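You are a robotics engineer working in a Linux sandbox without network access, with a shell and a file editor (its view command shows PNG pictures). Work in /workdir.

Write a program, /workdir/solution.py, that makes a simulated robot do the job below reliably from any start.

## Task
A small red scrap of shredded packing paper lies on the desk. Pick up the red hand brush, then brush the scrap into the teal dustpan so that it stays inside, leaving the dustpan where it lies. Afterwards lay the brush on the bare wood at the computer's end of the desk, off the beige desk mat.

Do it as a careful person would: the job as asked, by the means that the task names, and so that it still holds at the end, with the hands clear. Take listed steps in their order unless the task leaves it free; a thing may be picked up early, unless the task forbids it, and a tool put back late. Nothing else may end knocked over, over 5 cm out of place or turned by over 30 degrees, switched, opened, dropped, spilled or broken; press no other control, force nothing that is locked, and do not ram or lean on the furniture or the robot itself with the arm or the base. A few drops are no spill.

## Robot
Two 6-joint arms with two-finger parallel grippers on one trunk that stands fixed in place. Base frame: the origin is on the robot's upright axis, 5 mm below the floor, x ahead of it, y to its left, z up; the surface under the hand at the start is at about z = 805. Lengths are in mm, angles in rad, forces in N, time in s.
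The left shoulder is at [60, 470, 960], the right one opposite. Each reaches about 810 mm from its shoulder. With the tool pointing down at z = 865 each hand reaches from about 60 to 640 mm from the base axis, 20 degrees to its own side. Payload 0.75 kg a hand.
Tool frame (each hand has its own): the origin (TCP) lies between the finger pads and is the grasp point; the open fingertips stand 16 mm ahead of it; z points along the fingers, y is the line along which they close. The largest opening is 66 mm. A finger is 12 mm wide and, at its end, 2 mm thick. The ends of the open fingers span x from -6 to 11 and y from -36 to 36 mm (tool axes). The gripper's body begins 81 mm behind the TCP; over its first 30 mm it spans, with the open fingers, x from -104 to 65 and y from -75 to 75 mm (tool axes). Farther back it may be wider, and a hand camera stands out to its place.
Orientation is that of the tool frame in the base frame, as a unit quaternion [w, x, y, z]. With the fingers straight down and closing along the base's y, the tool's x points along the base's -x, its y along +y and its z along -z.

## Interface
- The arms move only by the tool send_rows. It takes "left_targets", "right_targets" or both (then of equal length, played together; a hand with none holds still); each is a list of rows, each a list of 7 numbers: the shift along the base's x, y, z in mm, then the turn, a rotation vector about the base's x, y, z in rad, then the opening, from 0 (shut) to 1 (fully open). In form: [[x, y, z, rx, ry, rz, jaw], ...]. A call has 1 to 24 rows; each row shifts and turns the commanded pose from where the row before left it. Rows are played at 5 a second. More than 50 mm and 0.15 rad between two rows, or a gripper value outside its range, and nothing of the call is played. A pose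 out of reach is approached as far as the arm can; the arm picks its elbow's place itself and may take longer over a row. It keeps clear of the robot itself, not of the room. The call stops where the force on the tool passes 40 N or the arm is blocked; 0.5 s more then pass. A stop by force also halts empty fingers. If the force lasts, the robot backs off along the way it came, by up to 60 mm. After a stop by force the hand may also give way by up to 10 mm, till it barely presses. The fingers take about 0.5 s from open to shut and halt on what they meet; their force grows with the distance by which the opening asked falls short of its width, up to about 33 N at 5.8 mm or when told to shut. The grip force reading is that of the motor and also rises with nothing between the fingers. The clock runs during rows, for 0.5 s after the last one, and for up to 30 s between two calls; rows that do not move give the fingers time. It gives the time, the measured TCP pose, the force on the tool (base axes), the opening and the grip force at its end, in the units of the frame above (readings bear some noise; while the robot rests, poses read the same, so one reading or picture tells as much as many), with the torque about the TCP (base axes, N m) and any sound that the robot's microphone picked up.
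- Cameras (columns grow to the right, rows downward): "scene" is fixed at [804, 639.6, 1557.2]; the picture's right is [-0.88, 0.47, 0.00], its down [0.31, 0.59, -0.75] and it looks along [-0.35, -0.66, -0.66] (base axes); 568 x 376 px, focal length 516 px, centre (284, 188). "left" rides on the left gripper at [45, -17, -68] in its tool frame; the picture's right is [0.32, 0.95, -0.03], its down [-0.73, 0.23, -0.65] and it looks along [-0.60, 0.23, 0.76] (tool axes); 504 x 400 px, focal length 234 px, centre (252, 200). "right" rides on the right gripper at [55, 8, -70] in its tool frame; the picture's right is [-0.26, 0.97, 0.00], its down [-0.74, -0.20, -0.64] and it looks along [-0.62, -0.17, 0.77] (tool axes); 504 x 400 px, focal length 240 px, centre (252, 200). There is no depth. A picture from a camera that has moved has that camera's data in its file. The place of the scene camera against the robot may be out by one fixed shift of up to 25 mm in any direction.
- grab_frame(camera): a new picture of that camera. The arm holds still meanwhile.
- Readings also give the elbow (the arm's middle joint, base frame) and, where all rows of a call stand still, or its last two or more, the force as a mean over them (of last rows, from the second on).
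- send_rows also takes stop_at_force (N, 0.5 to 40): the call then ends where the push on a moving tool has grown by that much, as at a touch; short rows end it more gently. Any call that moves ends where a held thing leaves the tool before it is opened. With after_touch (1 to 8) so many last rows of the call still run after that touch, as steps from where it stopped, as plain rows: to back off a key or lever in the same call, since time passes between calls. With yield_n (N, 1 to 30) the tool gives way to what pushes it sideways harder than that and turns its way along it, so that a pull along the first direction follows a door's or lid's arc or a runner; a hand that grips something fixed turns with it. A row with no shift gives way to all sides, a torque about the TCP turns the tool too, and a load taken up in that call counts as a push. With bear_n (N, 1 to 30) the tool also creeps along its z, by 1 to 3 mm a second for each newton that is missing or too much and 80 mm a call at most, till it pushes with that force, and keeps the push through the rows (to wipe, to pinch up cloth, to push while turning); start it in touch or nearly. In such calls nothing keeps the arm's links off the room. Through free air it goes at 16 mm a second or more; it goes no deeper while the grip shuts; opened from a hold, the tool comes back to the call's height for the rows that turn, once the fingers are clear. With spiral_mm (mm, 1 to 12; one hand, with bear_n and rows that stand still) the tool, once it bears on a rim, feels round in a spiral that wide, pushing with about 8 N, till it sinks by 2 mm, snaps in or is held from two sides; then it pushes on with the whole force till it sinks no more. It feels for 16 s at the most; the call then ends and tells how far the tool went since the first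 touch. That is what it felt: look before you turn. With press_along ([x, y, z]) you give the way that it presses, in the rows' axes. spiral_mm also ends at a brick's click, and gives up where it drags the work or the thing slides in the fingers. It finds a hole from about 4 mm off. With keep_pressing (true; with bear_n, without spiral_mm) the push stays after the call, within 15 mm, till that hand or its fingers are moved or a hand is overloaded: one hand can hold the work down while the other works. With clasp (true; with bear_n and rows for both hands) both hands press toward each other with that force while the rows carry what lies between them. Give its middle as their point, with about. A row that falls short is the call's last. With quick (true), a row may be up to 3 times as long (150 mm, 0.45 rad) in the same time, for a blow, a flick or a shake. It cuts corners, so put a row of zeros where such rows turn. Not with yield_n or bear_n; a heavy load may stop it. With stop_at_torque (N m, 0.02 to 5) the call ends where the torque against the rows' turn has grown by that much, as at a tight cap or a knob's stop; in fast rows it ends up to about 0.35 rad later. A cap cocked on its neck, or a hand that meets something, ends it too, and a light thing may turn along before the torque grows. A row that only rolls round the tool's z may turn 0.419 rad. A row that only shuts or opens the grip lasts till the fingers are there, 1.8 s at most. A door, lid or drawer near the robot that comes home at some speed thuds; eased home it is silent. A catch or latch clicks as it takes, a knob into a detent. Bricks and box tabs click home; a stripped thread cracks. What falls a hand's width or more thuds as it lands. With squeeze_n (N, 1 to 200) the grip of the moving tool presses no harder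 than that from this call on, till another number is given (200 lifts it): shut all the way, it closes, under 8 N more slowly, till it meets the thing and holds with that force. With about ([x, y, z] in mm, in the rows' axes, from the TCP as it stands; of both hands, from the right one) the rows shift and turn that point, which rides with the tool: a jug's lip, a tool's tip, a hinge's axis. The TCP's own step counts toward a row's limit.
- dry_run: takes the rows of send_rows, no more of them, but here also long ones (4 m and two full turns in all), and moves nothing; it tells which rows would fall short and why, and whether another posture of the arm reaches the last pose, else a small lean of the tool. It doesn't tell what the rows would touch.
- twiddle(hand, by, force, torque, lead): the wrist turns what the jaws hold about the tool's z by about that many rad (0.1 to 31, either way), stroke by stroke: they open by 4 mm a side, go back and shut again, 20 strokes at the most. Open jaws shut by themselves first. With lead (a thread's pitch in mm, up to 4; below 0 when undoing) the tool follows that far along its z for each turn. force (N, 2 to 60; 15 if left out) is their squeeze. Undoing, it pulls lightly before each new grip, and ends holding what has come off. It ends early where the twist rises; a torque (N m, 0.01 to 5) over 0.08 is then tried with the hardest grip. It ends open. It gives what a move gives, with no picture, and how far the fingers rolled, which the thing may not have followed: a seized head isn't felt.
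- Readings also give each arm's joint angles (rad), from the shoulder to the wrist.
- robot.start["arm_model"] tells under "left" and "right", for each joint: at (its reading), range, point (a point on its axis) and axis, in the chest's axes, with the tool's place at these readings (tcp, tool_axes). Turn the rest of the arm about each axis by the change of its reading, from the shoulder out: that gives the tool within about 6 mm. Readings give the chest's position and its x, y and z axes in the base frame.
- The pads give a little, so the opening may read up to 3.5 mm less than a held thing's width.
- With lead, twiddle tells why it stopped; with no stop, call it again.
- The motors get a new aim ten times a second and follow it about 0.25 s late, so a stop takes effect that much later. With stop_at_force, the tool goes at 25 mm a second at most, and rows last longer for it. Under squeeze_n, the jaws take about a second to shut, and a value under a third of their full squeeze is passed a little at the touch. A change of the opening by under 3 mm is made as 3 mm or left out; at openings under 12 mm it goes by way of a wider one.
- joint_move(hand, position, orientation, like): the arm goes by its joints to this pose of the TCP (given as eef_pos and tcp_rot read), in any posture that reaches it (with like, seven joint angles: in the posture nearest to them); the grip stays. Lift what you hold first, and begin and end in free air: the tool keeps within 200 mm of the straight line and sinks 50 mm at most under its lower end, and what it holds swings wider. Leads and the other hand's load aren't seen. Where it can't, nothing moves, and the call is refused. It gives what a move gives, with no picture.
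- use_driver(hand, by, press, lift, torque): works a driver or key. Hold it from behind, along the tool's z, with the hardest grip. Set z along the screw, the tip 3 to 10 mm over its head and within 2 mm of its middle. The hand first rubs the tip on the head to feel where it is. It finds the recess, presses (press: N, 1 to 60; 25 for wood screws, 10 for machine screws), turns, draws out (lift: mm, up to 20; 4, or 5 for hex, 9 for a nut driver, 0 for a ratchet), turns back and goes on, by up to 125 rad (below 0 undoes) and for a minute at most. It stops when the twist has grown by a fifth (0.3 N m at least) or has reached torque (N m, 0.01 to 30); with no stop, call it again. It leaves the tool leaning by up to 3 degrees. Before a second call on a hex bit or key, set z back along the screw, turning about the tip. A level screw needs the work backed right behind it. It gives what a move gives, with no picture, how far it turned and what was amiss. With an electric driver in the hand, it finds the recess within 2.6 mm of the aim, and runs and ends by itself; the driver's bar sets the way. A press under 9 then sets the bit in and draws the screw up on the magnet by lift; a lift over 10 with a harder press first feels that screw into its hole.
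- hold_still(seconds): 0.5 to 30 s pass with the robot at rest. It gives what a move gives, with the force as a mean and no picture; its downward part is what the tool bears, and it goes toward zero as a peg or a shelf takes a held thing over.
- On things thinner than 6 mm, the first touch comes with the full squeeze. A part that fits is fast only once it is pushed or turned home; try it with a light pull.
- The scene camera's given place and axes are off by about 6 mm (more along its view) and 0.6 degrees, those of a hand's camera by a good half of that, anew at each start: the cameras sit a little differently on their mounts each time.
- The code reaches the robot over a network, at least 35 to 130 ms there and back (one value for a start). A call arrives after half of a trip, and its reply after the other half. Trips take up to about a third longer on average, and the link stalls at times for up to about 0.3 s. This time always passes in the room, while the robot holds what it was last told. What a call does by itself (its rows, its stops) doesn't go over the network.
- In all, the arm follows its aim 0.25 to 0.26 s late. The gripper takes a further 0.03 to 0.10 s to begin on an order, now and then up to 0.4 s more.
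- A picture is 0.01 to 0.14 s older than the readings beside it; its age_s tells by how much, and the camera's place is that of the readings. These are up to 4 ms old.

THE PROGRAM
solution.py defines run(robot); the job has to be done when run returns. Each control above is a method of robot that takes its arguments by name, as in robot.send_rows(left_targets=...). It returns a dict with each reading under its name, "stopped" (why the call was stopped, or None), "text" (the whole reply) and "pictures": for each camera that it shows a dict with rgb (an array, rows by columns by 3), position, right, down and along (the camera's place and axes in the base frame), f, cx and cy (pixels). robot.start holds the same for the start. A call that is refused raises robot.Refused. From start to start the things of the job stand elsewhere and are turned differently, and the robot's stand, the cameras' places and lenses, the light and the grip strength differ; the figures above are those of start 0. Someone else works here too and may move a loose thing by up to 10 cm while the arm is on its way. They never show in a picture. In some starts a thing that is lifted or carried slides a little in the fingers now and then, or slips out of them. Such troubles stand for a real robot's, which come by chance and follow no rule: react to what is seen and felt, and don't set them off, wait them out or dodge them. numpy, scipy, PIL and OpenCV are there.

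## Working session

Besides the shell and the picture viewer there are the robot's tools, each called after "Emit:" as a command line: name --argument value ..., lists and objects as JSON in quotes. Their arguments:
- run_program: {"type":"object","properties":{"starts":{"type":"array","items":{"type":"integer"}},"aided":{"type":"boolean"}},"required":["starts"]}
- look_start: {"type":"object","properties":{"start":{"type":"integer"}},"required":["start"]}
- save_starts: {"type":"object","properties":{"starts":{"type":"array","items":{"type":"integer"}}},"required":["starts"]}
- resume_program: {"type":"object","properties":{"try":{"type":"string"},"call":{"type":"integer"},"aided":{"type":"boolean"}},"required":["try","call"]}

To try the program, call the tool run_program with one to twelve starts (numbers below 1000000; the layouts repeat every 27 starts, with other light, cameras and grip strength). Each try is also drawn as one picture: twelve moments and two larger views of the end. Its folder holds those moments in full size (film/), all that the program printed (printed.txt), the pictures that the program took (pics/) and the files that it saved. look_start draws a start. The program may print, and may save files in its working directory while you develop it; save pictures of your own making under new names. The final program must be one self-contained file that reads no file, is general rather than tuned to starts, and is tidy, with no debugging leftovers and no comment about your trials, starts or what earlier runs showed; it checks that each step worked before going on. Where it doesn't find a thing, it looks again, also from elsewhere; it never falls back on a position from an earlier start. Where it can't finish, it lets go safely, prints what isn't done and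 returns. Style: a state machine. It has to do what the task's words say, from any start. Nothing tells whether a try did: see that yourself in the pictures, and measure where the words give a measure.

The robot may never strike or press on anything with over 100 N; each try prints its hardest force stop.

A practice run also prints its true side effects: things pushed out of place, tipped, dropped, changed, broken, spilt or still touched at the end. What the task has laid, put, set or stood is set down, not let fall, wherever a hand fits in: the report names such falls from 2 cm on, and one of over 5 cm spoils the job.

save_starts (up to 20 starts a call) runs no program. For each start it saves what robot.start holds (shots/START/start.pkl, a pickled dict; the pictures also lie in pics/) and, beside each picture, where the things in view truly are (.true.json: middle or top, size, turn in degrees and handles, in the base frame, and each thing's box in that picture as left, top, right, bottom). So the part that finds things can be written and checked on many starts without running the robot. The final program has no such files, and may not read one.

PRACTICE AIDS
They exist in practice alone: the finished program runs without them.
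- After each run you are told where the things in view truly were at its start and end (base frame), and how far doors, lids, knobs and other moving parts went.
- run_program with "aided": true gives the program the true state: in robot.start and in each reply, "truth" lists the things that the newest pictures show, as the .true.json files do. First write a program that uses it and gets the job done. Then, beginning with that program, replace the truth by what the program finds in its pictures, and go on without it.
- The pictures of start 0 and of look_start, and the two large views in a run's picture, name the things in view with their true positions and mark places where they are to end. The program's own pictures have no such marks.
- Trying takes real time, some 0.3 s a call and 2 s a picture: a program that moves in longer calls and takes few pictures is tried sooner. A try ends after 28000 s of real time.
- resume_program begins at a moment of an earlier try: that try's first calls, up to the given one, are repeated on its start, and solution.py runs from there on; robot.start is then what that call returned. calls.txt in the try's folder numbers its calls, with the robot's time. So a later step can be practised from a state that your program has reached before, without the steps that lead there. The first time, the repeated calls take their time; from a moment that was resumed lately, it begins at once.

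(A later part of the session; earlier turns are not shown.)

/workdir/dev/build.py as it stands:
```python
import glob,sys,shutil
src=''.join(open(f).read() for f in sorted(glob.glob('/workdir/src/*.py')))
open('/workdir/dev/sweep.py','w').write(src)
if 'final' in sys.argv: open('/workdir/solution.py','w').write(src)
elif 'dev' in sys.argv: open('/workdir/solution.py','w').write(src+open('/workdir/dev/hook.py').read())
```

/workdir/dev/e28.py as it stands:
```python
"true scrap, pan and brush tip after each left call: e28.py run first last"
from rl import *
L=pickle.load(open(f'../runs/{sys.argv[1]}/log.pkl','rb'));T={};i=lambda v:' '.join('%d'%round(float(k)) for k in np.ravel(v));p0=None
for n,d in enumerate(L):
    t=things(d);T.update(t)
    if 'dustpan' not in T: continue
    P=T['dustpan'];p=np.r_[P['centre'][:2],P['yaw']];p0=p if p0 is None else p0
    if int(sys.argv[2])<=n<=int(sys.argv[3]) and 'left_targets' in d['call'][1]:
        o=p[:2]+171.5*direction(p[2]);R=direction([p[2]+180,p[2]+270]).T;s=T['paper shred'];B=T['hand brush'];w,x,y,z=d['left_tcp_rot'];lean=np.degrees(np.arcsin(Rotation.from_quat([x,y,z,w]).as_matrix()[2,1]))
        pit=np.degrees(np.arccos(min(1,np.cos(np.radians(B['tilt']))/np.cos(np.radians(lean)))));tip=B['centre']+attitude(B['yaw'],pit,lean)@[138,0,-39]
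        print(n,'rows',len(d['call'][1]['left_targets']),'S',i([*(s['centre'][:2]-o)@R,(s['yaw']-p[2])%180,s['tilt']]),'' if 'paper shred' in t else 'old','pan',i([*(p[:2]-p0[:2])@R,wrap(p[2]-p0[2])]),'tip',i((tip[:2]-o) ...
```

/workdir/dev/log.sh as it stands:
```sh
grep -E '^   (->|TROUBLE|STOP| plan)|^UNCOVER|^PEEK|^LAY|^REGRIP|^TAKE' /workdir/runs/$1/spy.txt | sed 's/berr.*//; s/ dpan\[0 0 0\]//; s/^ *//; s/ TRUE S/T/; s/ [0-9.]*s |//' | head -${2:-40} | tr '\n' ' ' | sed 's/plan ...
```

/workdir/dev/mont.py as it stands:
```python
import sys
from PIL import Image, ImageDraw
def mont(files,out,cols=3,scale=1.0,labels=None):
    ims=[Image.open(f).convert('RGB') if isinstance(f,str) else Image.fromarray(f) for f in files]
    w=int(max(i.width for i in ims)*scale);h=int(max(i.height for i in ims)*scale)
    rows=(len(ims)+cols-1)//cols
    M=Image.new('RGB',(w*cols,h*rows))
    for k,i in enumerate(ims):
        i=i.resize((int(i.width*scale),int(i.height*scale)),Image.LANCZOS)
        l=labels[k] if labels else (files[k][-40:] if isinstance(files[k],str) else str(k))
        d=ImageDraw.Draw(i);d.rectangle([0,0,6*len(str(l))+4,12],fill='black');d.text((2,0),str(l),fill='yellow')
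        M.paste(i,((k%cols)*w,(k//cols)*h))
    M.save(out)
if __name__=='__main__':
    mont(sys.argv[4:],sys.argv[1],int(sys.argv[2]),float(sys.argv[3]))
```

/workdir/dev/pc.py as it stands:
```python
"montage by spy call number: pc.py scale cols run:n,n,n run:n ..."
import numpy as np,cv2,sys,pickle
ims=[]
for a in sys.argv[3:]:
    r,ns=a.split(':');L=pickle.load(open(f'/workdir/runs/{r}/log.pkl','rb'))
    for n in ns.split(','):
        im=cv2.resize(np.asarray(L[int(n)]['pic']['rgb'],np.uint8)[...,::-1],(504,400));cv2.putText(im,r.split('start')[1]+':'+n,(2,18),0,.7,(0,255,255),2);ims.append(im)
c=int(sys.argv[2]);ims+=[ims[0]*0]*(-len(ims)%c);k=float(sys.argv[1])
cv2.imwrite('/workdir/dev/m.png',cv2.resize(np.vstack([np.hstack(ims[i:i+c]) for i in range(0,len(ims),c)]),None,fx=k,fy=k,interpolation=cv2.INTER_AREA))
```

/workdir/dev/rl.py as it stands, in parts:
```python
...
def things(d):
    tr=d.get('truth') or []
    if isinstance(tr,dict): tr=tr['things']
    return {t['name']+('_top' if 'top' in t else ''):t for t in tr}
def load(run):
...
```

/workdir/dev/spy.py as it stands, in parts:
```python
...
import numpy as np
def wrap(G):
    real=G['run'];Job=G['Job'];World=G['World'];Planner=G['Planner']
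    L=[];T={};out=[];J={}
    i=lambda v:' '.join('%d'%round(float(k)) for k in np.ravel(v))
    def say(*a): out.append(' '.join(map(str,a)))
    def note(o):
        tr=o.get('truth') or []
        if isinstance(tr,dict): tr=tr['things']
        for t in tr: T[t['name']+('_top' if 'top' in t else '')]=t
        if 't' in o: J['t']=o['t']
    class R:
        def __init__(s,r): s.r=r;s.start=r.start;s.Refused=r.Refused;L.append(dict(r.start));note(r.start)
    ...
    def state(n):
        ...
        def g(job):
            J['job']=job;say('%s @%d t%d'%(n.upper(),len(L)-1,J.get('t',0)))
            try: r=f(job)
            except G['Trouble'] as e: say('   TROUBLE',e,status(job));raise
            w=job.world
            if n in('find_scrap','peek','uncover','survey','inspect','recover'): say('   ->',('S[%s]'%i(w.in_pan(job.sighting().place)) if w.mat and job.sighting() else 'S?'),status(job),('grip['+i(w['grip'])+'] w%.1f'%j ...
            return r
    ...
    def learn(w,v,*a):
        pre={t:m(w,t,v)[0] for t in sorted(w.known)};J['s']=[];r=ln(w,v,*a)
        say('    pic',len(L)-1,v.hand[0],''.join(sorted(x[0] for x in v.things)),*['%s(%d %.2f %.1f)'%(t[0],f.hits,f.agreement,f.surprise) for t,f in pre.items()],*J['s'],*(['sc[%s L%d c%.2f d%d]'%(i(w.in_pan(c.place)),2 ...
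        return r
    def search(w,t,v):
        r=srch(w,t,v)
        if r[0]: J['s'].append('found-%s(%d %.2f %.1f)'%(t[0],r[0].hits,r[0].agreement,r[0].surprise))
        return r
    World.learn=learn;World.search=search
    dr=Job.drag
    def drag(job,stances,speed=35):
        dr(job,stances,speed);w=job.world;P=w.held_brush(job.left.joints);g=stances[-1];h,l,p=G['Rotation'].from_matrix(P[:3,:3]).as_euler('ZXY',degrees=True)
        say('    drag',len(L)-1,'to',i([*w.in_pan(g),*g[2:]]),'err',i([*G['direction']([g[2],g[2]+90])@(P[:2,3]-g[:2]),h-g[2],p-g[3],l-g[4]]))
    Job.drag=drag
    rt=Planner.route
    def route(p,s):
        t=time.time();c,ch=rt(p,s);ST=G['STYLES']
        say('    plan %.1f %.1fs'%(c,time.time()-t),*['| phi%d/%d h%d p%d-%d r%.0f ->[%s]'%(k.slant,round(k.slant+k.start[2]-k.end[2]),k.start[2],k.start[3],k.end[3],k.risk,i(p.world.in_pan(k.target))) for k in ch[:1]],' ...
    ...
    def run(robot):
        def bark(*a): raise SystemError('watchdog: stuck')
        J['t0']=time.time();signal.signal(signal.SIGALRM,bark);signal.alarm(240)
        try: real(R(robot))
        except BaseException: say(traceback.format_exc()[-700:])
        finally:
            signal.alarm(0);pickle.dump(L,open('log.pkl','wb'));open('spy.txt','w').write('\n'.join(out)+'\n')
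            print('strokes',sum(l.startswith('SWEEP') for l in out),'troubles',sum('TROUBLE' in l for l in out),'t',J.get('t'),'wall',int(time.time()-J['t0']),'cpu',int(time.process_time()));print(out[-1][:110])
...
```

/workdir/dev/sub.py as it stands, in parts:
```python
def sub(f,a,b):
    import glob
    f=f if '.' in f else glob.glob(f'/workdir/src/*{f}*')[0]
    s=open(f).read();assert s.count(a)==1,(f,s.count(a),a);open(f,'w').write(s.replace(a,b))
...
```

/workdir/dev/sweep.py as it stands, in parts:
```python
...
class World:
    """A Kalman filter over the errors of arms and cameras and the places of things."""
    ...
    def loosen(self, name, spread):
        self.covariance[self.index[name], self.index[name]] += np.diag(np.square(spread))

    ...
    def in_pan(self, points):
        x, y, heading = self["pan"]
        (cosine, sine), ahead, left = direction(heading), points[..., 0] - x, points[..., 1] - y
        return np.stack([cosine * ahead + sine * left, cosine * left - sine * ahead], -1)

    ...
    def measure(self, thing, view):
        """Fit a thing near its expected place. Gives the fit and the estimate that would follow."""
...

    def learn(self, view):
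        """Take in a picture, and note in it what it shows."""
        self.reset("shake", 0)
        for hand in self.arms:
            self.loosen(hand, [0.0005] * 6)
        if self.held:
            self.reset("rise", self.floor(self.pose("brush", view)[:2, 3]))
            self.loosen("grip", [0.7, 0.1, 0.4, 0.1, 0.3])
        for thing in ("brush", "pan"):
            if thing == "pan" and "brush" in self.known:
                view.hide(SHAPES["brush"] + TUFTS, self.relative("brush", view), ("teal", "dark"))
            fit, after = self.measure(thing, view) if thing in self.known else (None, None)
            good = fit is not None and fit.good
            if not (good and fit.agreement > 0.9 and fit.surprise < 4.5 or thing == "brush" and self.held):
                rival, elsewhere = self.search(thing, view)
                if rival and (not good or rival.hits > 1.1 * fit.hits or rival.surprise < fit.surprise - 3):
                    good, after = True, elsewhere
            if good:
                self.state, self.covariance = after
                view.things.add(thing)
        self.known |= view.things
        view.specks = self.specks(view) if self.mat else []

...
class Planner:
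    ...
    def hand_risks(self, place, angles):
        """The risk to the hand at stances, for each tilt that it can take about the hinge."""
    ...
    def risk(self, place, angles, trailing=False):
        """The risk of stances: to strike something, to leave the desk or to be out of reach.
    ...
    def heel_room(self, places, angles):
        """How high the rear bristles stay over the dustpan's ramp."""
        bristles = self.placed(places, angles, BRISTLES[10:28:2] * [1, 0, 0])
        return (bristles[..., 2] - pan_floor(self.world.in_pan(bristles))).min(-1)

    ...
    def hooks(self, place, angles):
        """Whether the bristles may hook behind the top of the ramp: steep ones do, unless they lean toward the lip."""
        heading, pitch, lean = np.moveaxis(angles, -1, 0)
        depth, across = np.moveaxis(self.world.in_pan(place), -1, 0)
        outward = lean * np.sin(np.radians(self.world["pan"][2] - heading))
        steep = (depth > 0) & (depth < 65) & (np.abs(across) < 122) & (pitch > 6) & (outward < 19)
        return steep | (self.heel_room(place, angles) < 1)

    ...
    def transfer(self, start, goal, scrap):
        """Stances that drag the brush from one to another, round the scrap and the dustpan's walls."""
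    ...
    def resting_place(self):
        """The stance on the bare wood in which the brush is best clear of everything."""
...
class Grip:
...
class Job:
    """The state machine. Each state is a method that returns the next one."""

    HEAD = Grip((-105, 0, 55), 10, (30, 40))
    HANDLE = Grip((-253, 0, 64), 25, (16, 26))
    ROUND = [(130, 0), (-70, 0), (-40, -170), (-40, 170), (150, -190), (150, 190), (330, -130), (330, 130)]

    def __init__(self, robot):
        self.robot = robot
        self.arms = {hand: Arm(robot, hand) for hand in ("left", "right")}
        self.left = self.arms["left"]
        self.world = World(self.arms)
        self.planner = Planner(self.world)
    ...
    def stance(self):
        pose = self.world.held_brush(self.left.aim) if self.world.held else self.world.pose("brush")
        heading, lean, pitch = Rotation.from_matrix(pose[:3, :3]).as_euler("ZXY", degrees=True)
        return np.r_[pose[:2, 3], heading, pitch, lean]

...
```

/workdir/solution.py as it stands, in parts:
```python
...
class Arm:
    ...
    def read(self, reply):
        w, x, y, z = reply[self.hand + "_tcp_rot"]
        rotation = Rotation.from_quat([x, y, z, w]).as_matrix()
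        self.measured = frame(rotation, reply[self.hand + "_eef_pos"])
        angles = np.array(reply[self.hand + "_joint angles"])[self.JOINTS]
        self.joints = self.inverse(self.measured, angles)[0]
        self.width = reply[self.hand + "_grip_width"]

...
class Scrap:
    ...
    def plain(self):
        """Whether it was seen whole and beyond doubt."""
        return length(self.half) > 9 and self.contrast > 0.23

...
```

```bash
cd /workdir/dev && cat hook.py sub.py && python - <<'E'
from sub import *
sub('/workdir/dev/spy.py',"""            J['job']=job;say(""","""            J['job']=job;SN[len(L)-1,n]=snap(job);say(""")
sub('/workdir/dev/spy.py',"""    L=[];T={};out=[];J={}
""","""    L=[];T={};out=[];J={};SN={}
""")
sub('/workdir/dev/spy.py',"""pickle.dump(L,open('log.pkl','wb'));""","""pickle.dump(L,open('log.pkl','wb'));pickle.dump(SN,open('snap.pkl','wb'));""")
sub('/workdir/dev/spy.py',"""def wrap(G):""",'''def plain(o):
    if type(o).__name__ in('Edge','Scrap','Stroke'): return {'__c':type(o).__name__,**{k:plain(v) for k,v in vars(o).items()}}
    if isinstance(o,(list,tuple)): return type(o)(plain(k) for k in o)
    if isinstance(o,(np.ndarray,set)): return o.copy()
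    return o
def unplain(G,o):
    if isinstance(o,dict) and '__c' in o:
        r=object.__new__(G[o['__c']]);r.__dict__.update({k:unplain(G,v) for k,v in o.items() if k!='__c'});return r
    if isinstance(o,(list,tuple)): return type(o)(unplain(G,k) for k in o)
    return o
def parts(job): return dict(job=job,world=job.world,planner=job.planner,**job.arms)
def snap(job): return {n:{k:plain(v) for k,v in vars(o).items() if k not in('robot','arms','left','world','planner','views','recent','index')} for n,o in parts(job).items()}
def restore(G,run,key,robot=None):
    "the Job of an earlier run at the start of a state (call number, state name)"
    L=pickle.load(open(f'/workdir/runs/{run}/log.pkl','rb'));S=pickle.load(open(f'/workdir/runs/{run}/snap.pkl','rb'))[key]
    class F: start=L[0]
    job=G['Job'](F)
    for n,o in parts(job).items(): o.__dict__.update({k:unplain(G,v) for k,v in S[n].items()})
    job.robot=robot
    for a in job.arms.values(): a.robot=robot
    return job
def wrap(G):''')
E
cat > replay.py <<'E'
"runs a try's own program against its log, so that the spy writes snap.pkl"
import sys,pickle,os,tempfile,shutil
def one(run):
    d=f'/workdir/runs/{run}';L=pickle.load(open(d+'/log.pkl','rb'));it=iter(L[1:])
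    class R:
        start=L[0]
        class Refused(Exception): pass
        def __getattr__(s,n):
            def g(**k):
                o=dict(next(it));assert o['call'][0]==n,(n,o['call'][0])
                if 'pic' in o: o['pictures']={o['cam']:o['pic']}
                return o
            return g
    t=tempfile.mkdtemp();os.chdir(t);G={'__name__':'__main__'};exec(open(d+'/solution.py').read(),G);G['run'](R());shutil.copy('snap.pkl',d)
if __name__=='__main__':
    for r in sys.argv[1:]: one(r)
E
(time python replay.py 054_start374) 2>&1 | tail -5 & (time python replay.py 054_start364) 2>&1 | tail -5; wait
```

```text
# ======== development hook ========
import sys
sys.path.insert(0, '/workdir/dev')
import spy
run = spy.wrap(globals())
def sub(f,a,b):
    import glob
    f=f if '.' in f else glob.glob(f'/workdir/src/*{f}*')[0]
    s=open(f).read();assert s.count(a)==1,(f,s.count(a),a);open(f,'w').write(s.replace(a,b))
def cut(f,a,z,b):
    import glob
    f=f if '.' in f else glob.glob(f'/workdir/src/*{f}*')[0]
    s=open(f).read();assert s.count(a)==1,(f,s.count(a),a);i=s.index(a);k=s.index(z,i+1) if z else len(s);open(f,'w').write(s[:i]+b+s[k:])
   -> S[96 0]  TRUE S[97 1 a70 t0] dpan[-10 23 -2] berr[0 0 z1 y0.7] gap 84/82 

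real	1m14.225s
user	1m8.260s
sys	0m3.924s
   -> S[89 6]  TRUE S[89 6 a66 t180] dpan[59 8 -1] berr[-1 -1 z0 y-0.4] gap 19/17 

real	2m38.939s
user	2m26.394s
sys	0m7.991s
```

```bash
cd /workdir/dev && cat > e33.py <<'E'
"the lay-down path of a run: e33.py run call"
from rl import *
import spy
job=spy.restore(vars(sweep),sys.argv[1],(int(sys.argv[2]),'lay_down'));w,p=job.world,job.planner
rest=p.resting_place();path=p.transfer(job.stance(),np.r_[rest[:3],3,0],job.scrap)
print('pan',w['pan'])
for s in path: print(np.r_[w.in_pan(s),s[2:]].round(),'risk %.1f hand %.1f'%(p.risk(s[:2],s[2:]),p.hand_risks(s[:2],s[2:]).min()),p.hooks(s[:2],s[2:]),p.heel_room(s[:2],s[2:]).round())
E
python e33.py 054_start374 185; python e28.py 054_start364 0 400 | awk '{print}' | tail -32
```

```text
pan [ 669.7 -219.9  159.6]
[ 75. -38. -72.  28.   0.] risk 0.2 hand 0.2 False 20.0
[ 65. -36. -63.  28.   0.] risk 0.2 hand 0.2 False 20.0
[ 52. -30. -53.  28.   0.] risk 0.2 hand 0.2 True 20.0
[ 44. -26. -46.  20.   0.] risk 0.1 hand 0.1 True 17.0
[ 36. -26. -43.  13.   0.] risk 0.2 hand 0.1 True 11.0
[ 31. -31. -40.   5.   0.] risk 0.1 hand 0.0 False 4.0
[ 24. -41. -36.   5.   0.] risk 0.0 hand 0.0 False 3.0
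[ 20. -49. -33.  12.   0.] risk 0.1 hand 0.1 True 7.0
[ 15. -55. -36.  19.   0.] risk 0.2 hand 0.1 True 12.0
[  9. -57. -40.  26.   0.] risk 0.2 hand 0.2 True 15.0
[  1. -64. -43.  26.   0.] risk 0.2 hand 0.2 True 13.0
[ -6. -74. -43.  26.   0.] risk 0.2 hand 0.2 False 14.0
[-12. -86. -43.  26.   0.] risk 0.4 hand 0.2 False 15.0
[-18. -99. -43.  26.   0.] risk 0.4 hand 0.2 False 16.0
[ -24. -112.  -43.   26.    0.] risk 0.4 hand 0.2 False 19.0
[ -27. -124.  -43.   26.    0.] risk 0.5 hand 0.2 False 19.0
[ -26. -134.  -46.   26.    0.] risk 0.6 hand 0.2 False 19.0
[ -24. -141.  -50.   18.    0.] risk 0.4 hand 0.1 False 14.0
[ -22. -147.  -53.   11.    0.] risk 0.2 hand 0.1 False 8.0
[ -19. -153.  -53.    3.    0.] risk 0.1 hand 0.0 False 2.0
[ -13. -161.  -50.    3.    0.] risk 0.0 hand 0.0 False 2.0
[  -3. -168.  -43.    3.    0.] risk 0.0 hand 0.0 False 2.0
[   7. -175.  -36.    3.    0.] risk 0.0 hand 0.0 False 2.0
[  16. -182.  -30.    3.    0.] risk 0.0 hand 0.0 False 2.0
[  26. -189.  -26.    3.    0.] risk 0.0 hand 0.0 False 2.0
[  39. -195.  -20.    3.    0.] risk 0.0 hand 0.0 False 2.0
[  52. -201.  -16.    3.    0.] risk 0.0 hand 0.0 False 2.0
[  65. -207.  -13.    3.    0.] risk 0.0 hand 0.0 False 2.0
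[  78. -213.  -13.    3.    0.] risk 0.0 hand 0.0 False 2.0
[  91. -219.  -10.    3.    0.] risk 0.0 hand 0.0 False 2.0
[ 103. -225.   -3.    3.    0.] risk 0.0 hand 0.0 False 2.0Traceback (most recent call last):
  File "/workdir/dev/e28.py", line 8, in <module>
    if int(sys.argv[2])<=n<=int(sys.argv[3]) and 'left_targets' in d['call'][1]:
                                                                   ~^^^^^^^^
KeyError: 'call'
```

```bash
cd /workdir/dev && sed -i 's/for n,d in enumerate(L):/for n,d in enumerate(L):\n    d.setdefault("call",("",{}))/' e28.py && grep -E "pic [0-9]+ l" ../runs/054_start370/spy.txt | head -14 | cut -c1-60; grep -h -o "grip\[.*" ../runs/05[34]*/spy.txt -m1 | tr '\n' ';'; echo; for r in ../runs/05[34]*/spy.txt; do grep -o "grip\[.*" $r | tail -1; done | tr '\n' ';'; python pc.py 0.9 2 054_start370:165,170,172,180
```

```text
    pic 0 l b found-b(164 0.93 1.0)
    pic 2 l b b(263 0.98 2.1) p(24 0.89 0.3)
    pic 8 l bp b(199 0.98 1.3) p(171 0.92 2.4)
    pic 12 l bp b(238 0.96 1.5) p(199 0.95 1.0)
    pic 21 l bp b(175 0.91 0.7) p(134 0.95 1.1)
    pic 180 l p b(49 0.35 1.4) p(105 0.77 2.8)
    pic 182 l p b(72 0.41 1.5) p(95 0.77 1.2) sc[133 37 L24 
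    pic 184 l p b(77 0.42 1.5) p(89 0.74 1.4) sc[134 37 L25 
    pic 189 l p p(78 0.99 1.7)
    pic 191 l p p(53 0.93 0.2)
    pic 193 l p p(69 0.79 2.0)
    pic 195 l p p(100 0.92 2.6)
    pic 197 l p p(74 0.89 2.2) found-p(74 0.89 0.2)
    pic 202 l p p(82 1.00 2.0)
grip[-253 0 62 0 0] w21.4;grip[-255 0 61 0 0] w21.4;grip[-256 0 61 0 1] w19.8;grip[-254 0 63 0 0] w21.4;grip[-254 -1 62 0 0] w21.2;grip[-254 -1 62 0 0] w20.2;grip[-257 0 61 0 0] w21.4;grip[-253 0 64 0 0] w21.6;grip[-256 0 62 0 0] w21.4;grip[-256 0 64 0 0] w21.2;grip[-257 0 62 0 1] w21.5;grip[-253 0 61 0 0] w21.7;grip[-256 0 62 0 0] w21.4;grip[-257 0 61 0 0] w21.5;grip[-254 -1 60 0 0] w20.2;grip[-255 0 62 0 0] w21.4;grip[-255 -1 62 0 0] w21.6;grip[-256 -1 61 -1 0] w20.7;
grip[-252 0 62 0 1] w21.4;grip[-254 0 61 0 2] w21.4;grip[-256 2 58 0 0] w18.9;grip[-252 1 65 0 1] w21.4;grip[-251 0 60 -1 0] w21.2;grip[-253 -1 61 0 0] w20.0;grip[-255 0 62 0 1] w21.4;grip[-252 1 66 -1 2] w21.6;grip[-257 -1 61 -1 2] w21.4;grip[-254 0 63 0 1] w21.6;grip[-257 1 64 0 3] w21.7;grip[-252 0 60 -1 2] w21.7;grip[-258 -1 65 0 2] w21.4;grip[-262 2 63 1 2] w21.8;grip[-259 -1 53 0 5] w18.0;grip[-254 0 66 0 1] w21.8;grip[-256 -2 60 0 3] w21.8;grip[-258 -1 59 0 5] w18.7;
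```

View /workdir/dev/m.png

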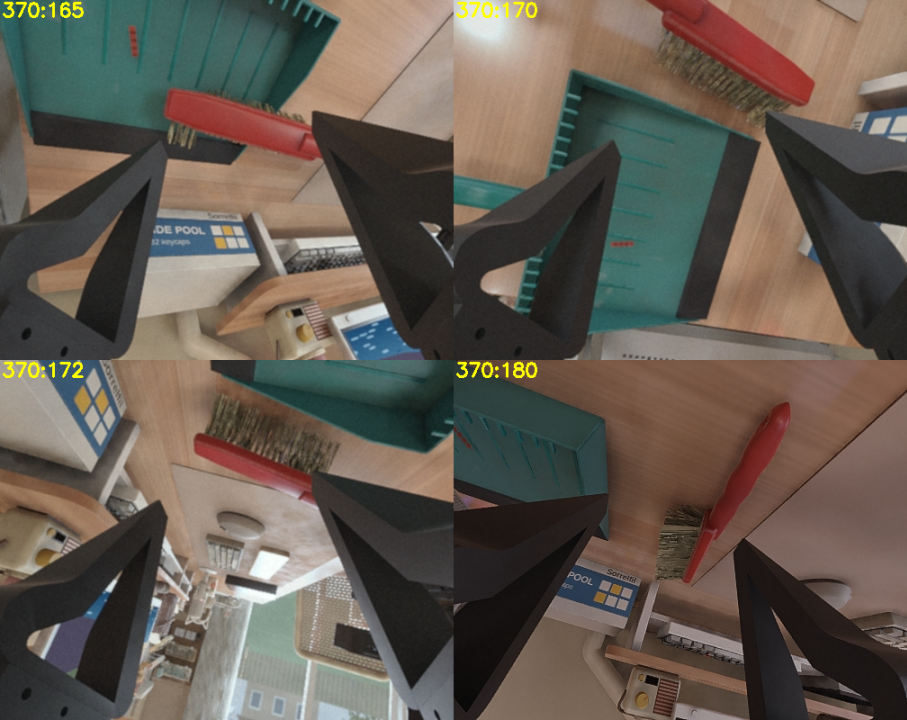

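```bash
cd /workdir/dev && cat > e34.py <<'E'
"grip width, force, brush size and tilt when upright"
from rl import *
import glob
for f in sorted(glob.glob(f'../runs/{sys.argv[1]}*/log.pkl')):
    L=pickle.load(open(f,'rb'));o=[];size=None;hw=None
    for n,d in enumerate(L):
        t=things(d)
        if 'hand brush' in t and size is None: size=t['hand brush']['size']
        if 'left_grip_width' not in d or 'left_targets' not in d.get('call',('',{}))[1]: continue
        W=d['left_grip_width']
        if 30<W<40 and not hw: hw=(W,d['left_finger_force'])
        if 10<W<26:
            w,x,y,z=d['left_tcp_rot'];lean=np.degrees(np.arcsin(Rotation.from_quat([x,y,z,w]).as_matrix()[2,1]));o.append((W,d['left_finger_force']))
    o=np.array(o);print(f[8:20],np.round(size).astype(int),hw,'F',o[0,1],'w',o[np.linspace(0,len(o)-1,9).astype(int),0])
E
python e34.py '05[034]'
```

```text
053_start325 [284  36  78] (35.5, 33.5) F 33.3 w [21.4 21.6 21.4 21.6 21.4 21.4 21.4 21.6 21.4]
053_start329 [284  36  78] (35.4, 32.9) F 33.0 w [21.4 21.4 21.4 21.4 21.4 21.4 21.4 21.4 21.4]
053_start330 [284  36  78] (33.2, 24.0) F 24.1 w [19.8 20.1 19.8 19.8 19.8 19.5 18.9 18.9 18.9]
053_start331 [284  36  78] (35.6, 28.1) F 28.1 w [21.4 21.4 21.7 21.4 21.4 21.4 21.4 21.7 21.7]
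053_start332 [284  36  78] (32.8, 33.0) F 33.3 w [21.2 21.2 21.2 21.2 21.2 21.2 21.2 21.2 21.2]
053_start333 [284  36  78] (33.2, 33.3) F 33.7 w [20.  20.2 20.2 20.  20.  19.8 20.  20.  20. ]
053_start334 [284  36  78] (35.6, 32.8) F 33.3 w [21.4 21.4 21.4 21.4 21.4 21.4 21.4 21.4 21.4]
053_start336 [284  36  78] (35.6, 32.5) F 32.6 w [21.6 21.6 21.6 21.6 21.6 21.6 21.6 21.6 21.6]
053_start337 [284  36  78] (34.6, 33.4) F 33.1 w [21.4 21.4 21.4 21.4 21.8 21.4 21.4 21.4 21.4]
053_start346 [284  36  78] (33.8, 33.3) F 33.2 w [21.2 21.2 21.2 21.6 21.2 21.6 21.6 21.6 21.6]
054_start353 [284  36  78] (33.2, 31.8) F 32.5 w [21.5 21.5 21.5 21.5 21.7 21.5 21.7 21.7 21.5]
054_start354 [284  36  78] (33.8, 23.8) F 23.8 w [21.5 21.7 21.7 21.9 21.9 21.7 21.7 21.7 21.7]
054_start364 [284  36  78] (33.8, 26.4) F 26.9 w [21.4 21.4 21.4 21.4 21.4 21.6 21.6 21.6 21.6]
054_start367 [284  36  78] (34.0, 25.0) F 24.9 w [21.5 21.5 21.5 21.5 21.5 21.5 21.8 21.8 21.5]
054_start370 [284  36  78] (34.0, 26.2) F 26.4 w [20.2 20.2 20.1 19.7 19.9 19.7 18.2 18.2 17.7]
054_start374 [284  36  78] (33.3, 25.3) F 25.1 w [21.4 21.4 21.8 21.8 21.6 21.6 21.6 21.8 21.6]
054_start375 [284  36  78] (35.8, 21.4) F 20.9 w [21.6 21.8 21.6 21.8 21.6 21.6 21.6 21.6 21.6]
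054_start376 [284  36  78] (34.0, 33.3) F 33.1 w [20.7 20.7 19.7 20.1 19.7 19.7 19.4 18.7 18.7]
```

```bash
cd /workdir/dev && for r in 353 364 367 375; do echo == $r; grep -E "plan|\->|LAY" ../runs/054_start$r/spy.txt | sed 's/berr.*//; s/ [0-9.]*s |//; s/^ *//' | tr '\n' ' ' | sed 's/plan/\nplan/g' | tail -7 | cut -c1-190; echo; done; (python replay.py 054_start367 054_start375 >/dev/null 2>&1 &) ; (python replay.py 054_start353 054_start370 >/dev/null 2>&1 &)
```

```text
== 353
plan 10.1 phi88/88 h-81 p4-4 r0 ->[180 -178] +3 -> S[172 -181]  TRUE S[174 -180 a99 t0] dpan[0 0 0]  
plan 8.6 phi0/0 h-6 p12-12 r1 ->[-22 -160] +2 -> S[-26 -161]  TRUE S[-25 -161 a83 t0] dpan[0 0 0]  
plan 6.3 phi-15/-15 h-68 p12-12 r2 ->[-48 8] +1 -> S[-44 8]  TRUE S[-46 6 a22 t0] dpan[0 0 0]  
plan 3.0 phi-100/-100 h-67 p2-2 r1 ->[115 45] +0 -> S?  TRUE S[-13 -12 a155 t1] dpan[0 0 0]  -> S?  TRUE S[-13 -12 a155 t1] dpan[0 0 0]  -> S[-16 -170]  TRUE S[-14 -169 a145 t0] dpan[0 0 0] 
plan 7.0 phi-8/-8 h-65 p12-12 r1 ->[-48 -66] +2 -> S[-55 -71]  TRUE S[-54 -72 a26 t0] dpan[0 0 0]  
plan 4.3 phi-88/-88 h-25 p6-6 r0 ->[-15 24] +1 -> S[-12 18]  TRUE S[-11 18 a147 t1] dpan[0 0 0]  
plan 2.7 phi-100/-100 h-68 p2-2 r1 ->[115 45] +0 -> S[185 92]  TRUE S[185 91 a25 t0] dpan[0 1 0]  LAY_DOWN @152 t373 -> S[185 94]  TRUE S[186 90 a25 t0] dpan[-1 1 1]  

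== 364
plan 19.2 phi88/88 h-88 p4-4 r0 ->[180 -178] +4 -> S[166 -174]  TRUE S[164 -172 a102 t0] dpan[0 0 0]  
plan 18.5 phi8/8 h-25 p12-12 r1 ->[-22 -146] +3 -> S[-28 -147]  TRUE S[-27 -146 a93 t0] dpan[0 0 0]  
plan 15.9 phi-88/-88 h-26 p2-2 r2 ->[-15 -100] +2 -> S[-14 -103]  TRUE S[-12 -103 a95 t0] dpan[0 0 0]  
plan 14.2 phi-88/-88 h-65 p2-14 r5 ->[38 -66] +1 -> S[35 -61]  TRUE S[36 -59 a122 t10] dpan[0 0 0]  
plan 5.4 phi-112/-88 h-40 p17-17 r3 ->[84 -24] +0 -> S[45 -58]  TRUE S[46 -53 a86 t31] dpan[-13 17 -2]  
plan 7.0 phi-112/-88 h-38 p17-17 r5 ->[84 -24] +0 -> S[47 -51]  TRUE S[49 -55 a90 t0] dpan[-10 21 -2]  
plan 4.8 phi-112/-88 h-20 p4-4 r3 ->[84 8] +0 -> S[97 5]  TRUE S[97 1 a70 t0] dpan[-10 23 -2]  LAY_DOWN @107 t244 -> S[96 0]  TRUE S[97 1 a70 t0] dpan[-10 23 -2]  

== 367
-> S[344 -239]  TRUE S[346 -239 a57 t0] dpan[0 0 0]  -> S[344 -241]  TRUE S[346 -239 a57 t0] dpan[0 0 0]  
plan 13.6 phi77/77 h-97 p2-2 r1 ->[180 -178] +3 -> S[318 -223]  TRUE S[320 -222 a64 t180] dpan[0 0 0]  
plan 13.1 phi0/0 h-34 p12-12 r0 ->[255 -178] +3 -> S[249 -183]  TRUE S[251 -180 a55 t180] dpan[0 0 0]  
plan 11.4 phi8/8 h-15 p12-12 r1 ->[-22 -146] +2 -> S[-22 -149]  TRUE S[-19 -149 a73 t180] dpan[0 0 0]  
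plan 8.1 phi-15/-15 h-69 p12-12 r2 ->[-32 -8] +1 -> S[-37 -13]  TRUE S[-36 -14 a20 t180] dpan[0 0 0]  
plan 5.2 phi-88/-88 h-70 p2-9 r4 ->[115 45] +0 -> S[17 36]  TRUE S[20 34 a177 t170] dpan[0 0 0]  
plan 2.7 phi-100/-100 h-73 p6-6 r1 ->[115 45] +0 -> S[126 56]  TRUE S[128 56 a177 t180] dpan[0 0 0]  LAY_DOWN @92 t193 -> S[127 52]  TRUE S[128 56 a177 t180] dpan[0 0 0]  

== 375
-> S[307 -143]  TRUE S[306 -140 a60 t0] dpan[0 0 0]  -> S[306 -140]  TRUE S[306 -140 a60 t0] dpan[0 0 0]  
plan 10.2 phi88/88 h-53 p4-4 r0 ->[255 -178] +3 -> S[258 -176]  TRUE S[258 -176 a65 t0] dpan[0 0 0]  
plan 9.0 phi0/0 h-4 p12-12 r1 ->[-22 -160] +2 -> S[-21 -163]  TRUE S[-20 -163 a86 t0] dpan[0 0 0]  
plan 6.3 phi-15/-15 h-67 p12-12 r2 ->[-48 8] +1 -> S[-49 17]  TRUE S[-48 16 a85 t0] dpan[0 0 0]  
plan 2.9 phi-100/-100 h-71 p2-2 r1 ->[115 45] +0 -> S[8 37]  TRUE S[8 37 a119 t10] dpan[0 0 0]  
plan 2.4 phi-88/-88 h-78 p6-6 r1 ->[115 66] +0 -> S?  TRUE S[77 44 a14 t180] dpan[0 0 0]  -> S?  TRUE S[80 18 a13 t180] dpan[0 0 0]  -> S[84 -8]  TRUE S[86 -9 a22 t180] dpan[0 0 0]  LAY_DOWN
grep: warning: stray \ before -
grep: warning: stray \ before -
grep: warning: stray \ before -
grep: warning: stray \ before -
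```

```bash
cd /workdir/dev && python - <<'E'
from sub import *
sub('job','HANDLE = Grip((-253, 0, 64), 25, (16, 26))','HANDLE = Grip((-252, 0, 67), 25, (16, 26))')
sub('world','''    def learn(self, view):''','''    def regain_grip(self, view):
        """Look for the held brush as if it had slid in the fingers. Gives the sure fit, if any, and its estimate."""
        before = self.covariance.copy()
        self.loosen("grip", [10, 1.5, 5, 2, 8])
        fit, after = self.measure("brush", view)
        self.covariance = before
        return (fit, after) if fit.good and fit.agreement > 0.85 and fit.hits > 80 else (None, None)

    def learn(self, view):''')
sub('world','''            if not (good and fit.agreement > 0.9 and fit.surprise < 4.5 or thing == "brush" and self.held):
                rival, elsewhere = self.search(thing, view)
''','''            if not (good and fit.agreement > 0.9 and fit.surprise < 4.5):
                rival, elsewhere = self.regain_grip(view) if thing == "brush" and self.held else self.search(thing, view)
''')
sub('/workdir/dev/spy.py',"""    World.learn=learn;World.search=search
""","""    rg=World.regain_grip
    def regain(w,v):
        r=rg(w,v)
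        if r[0]: J['s'].append('slid(%d %.2f %.1f)'%(r[0].hits,r[0].agreement,r[0].surprise))
        return r
    World.learn=learn;World.search=search;World.regain_grip=regain
""")
E
python build.py dev; sleep 200; pgrep -f replay.py; ls ../runs/054*/snap.pkl
```

```text
11515
../runs/054_start353/snap.pkl
../runs/054_start364/snap.pkl
../runs/054_start367/snap.pkl
../runs/054_start374/snap.pkl
../runs/054_start375/snap.pkl
```

```bash
cd /workdir/dev && for r in 353 364 367 375; do n=$(grep -m1 LAY_DOWN ../runs/054_start$r/spy.txt | sed 's/.*@//; s/ .*//'); echo $r; python e33.py 054_start$r $n | head -13 | sed 's/risk.*hand//; s/False//; s/\.//g' | tr -s ' ' | tr '\n' ' '; echo; done
```

```text
353
pan [ 7121 -865 -1801] [ 79 16 -63 20 -9] 01 140 [ 72 17 -57 23 -19] 01 160 [ 65 10 -53 26 -28] 01 170 [ 55 -0 -50 26 -28] 01 170 [ 45 -7 -50 26 -28] 01 170 [ 35 -10 -50 26 -28] 01 180 [ 25 -14 -50 26 -28] 01 140 [ 15 -20 -50 26 -28] 02 140 [ 5 -30 -47 26 -28] 01 130 [ -5 -40 -40 26 -28] 01 130 [-15 -50 -30 26 -28] 00 140 [-25 -60 -23 26 -28] 00 150 
364
pan [ 6631 -2269 1687] [ 34 6 -47 4 -27] 00 40 [ 25 11 -50 5 -18] 01 20 [ 20 17 -56 5 -9] 01 20 [ 19 20 -60 8 -9] 02 True 40 [ 15 23 -63 11 -19] 03 True 40 [ 9 22 -60 14 -28] 04 50 [ -0 16 -53 14 -28] 03 40 [ -9 8 -43 14 -28] 04 50 [-13 -3 -36 14 -28] 01 50 [-11 -13 -30 14 -28] 02 50 [ -9 -23 -26 14 -28] 01 40 [-11 -33 -23 14 -28] 00 40 
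367
pan [ 669 -2108 -1789] [ 75 4 -61 21 0] 01 160 [ 68 1 -53 23 -9] 01 160 [ 62 -2 -50 24 -19] 01 True 170 [ 55 -9 -50 26 -28] 01 170 [ 45 -19 -50 26 -28] 01 190 [ 34 -29 -50 26 -28] 01 170 [ 24 -38 -50 26 -28] 01 140 [ 14 -48 -50 26 -28] 02 140 [ 4 -58 -47 26 -28] 01 130 [ -3 -65 -43 24 -19] 01 130 [-10 -71 -43 23 -9] 01 140 [-17 -78 -47 21 0] 01 140 
375
pan [7091 -529 1782] [ 53 -213 -54 4 -0] 00 30 [ 52 -212 -47 3 0] 00 20 [ 52 -212 -37 3 0] 00 20 [ 52 -212 -27 3 0] 00 20 [ 55 -208 -17 3 0] 00 20 [ 58 -205 -7 3 0] 00 20 [ 61 -201 3 3 0] 00 20 
```

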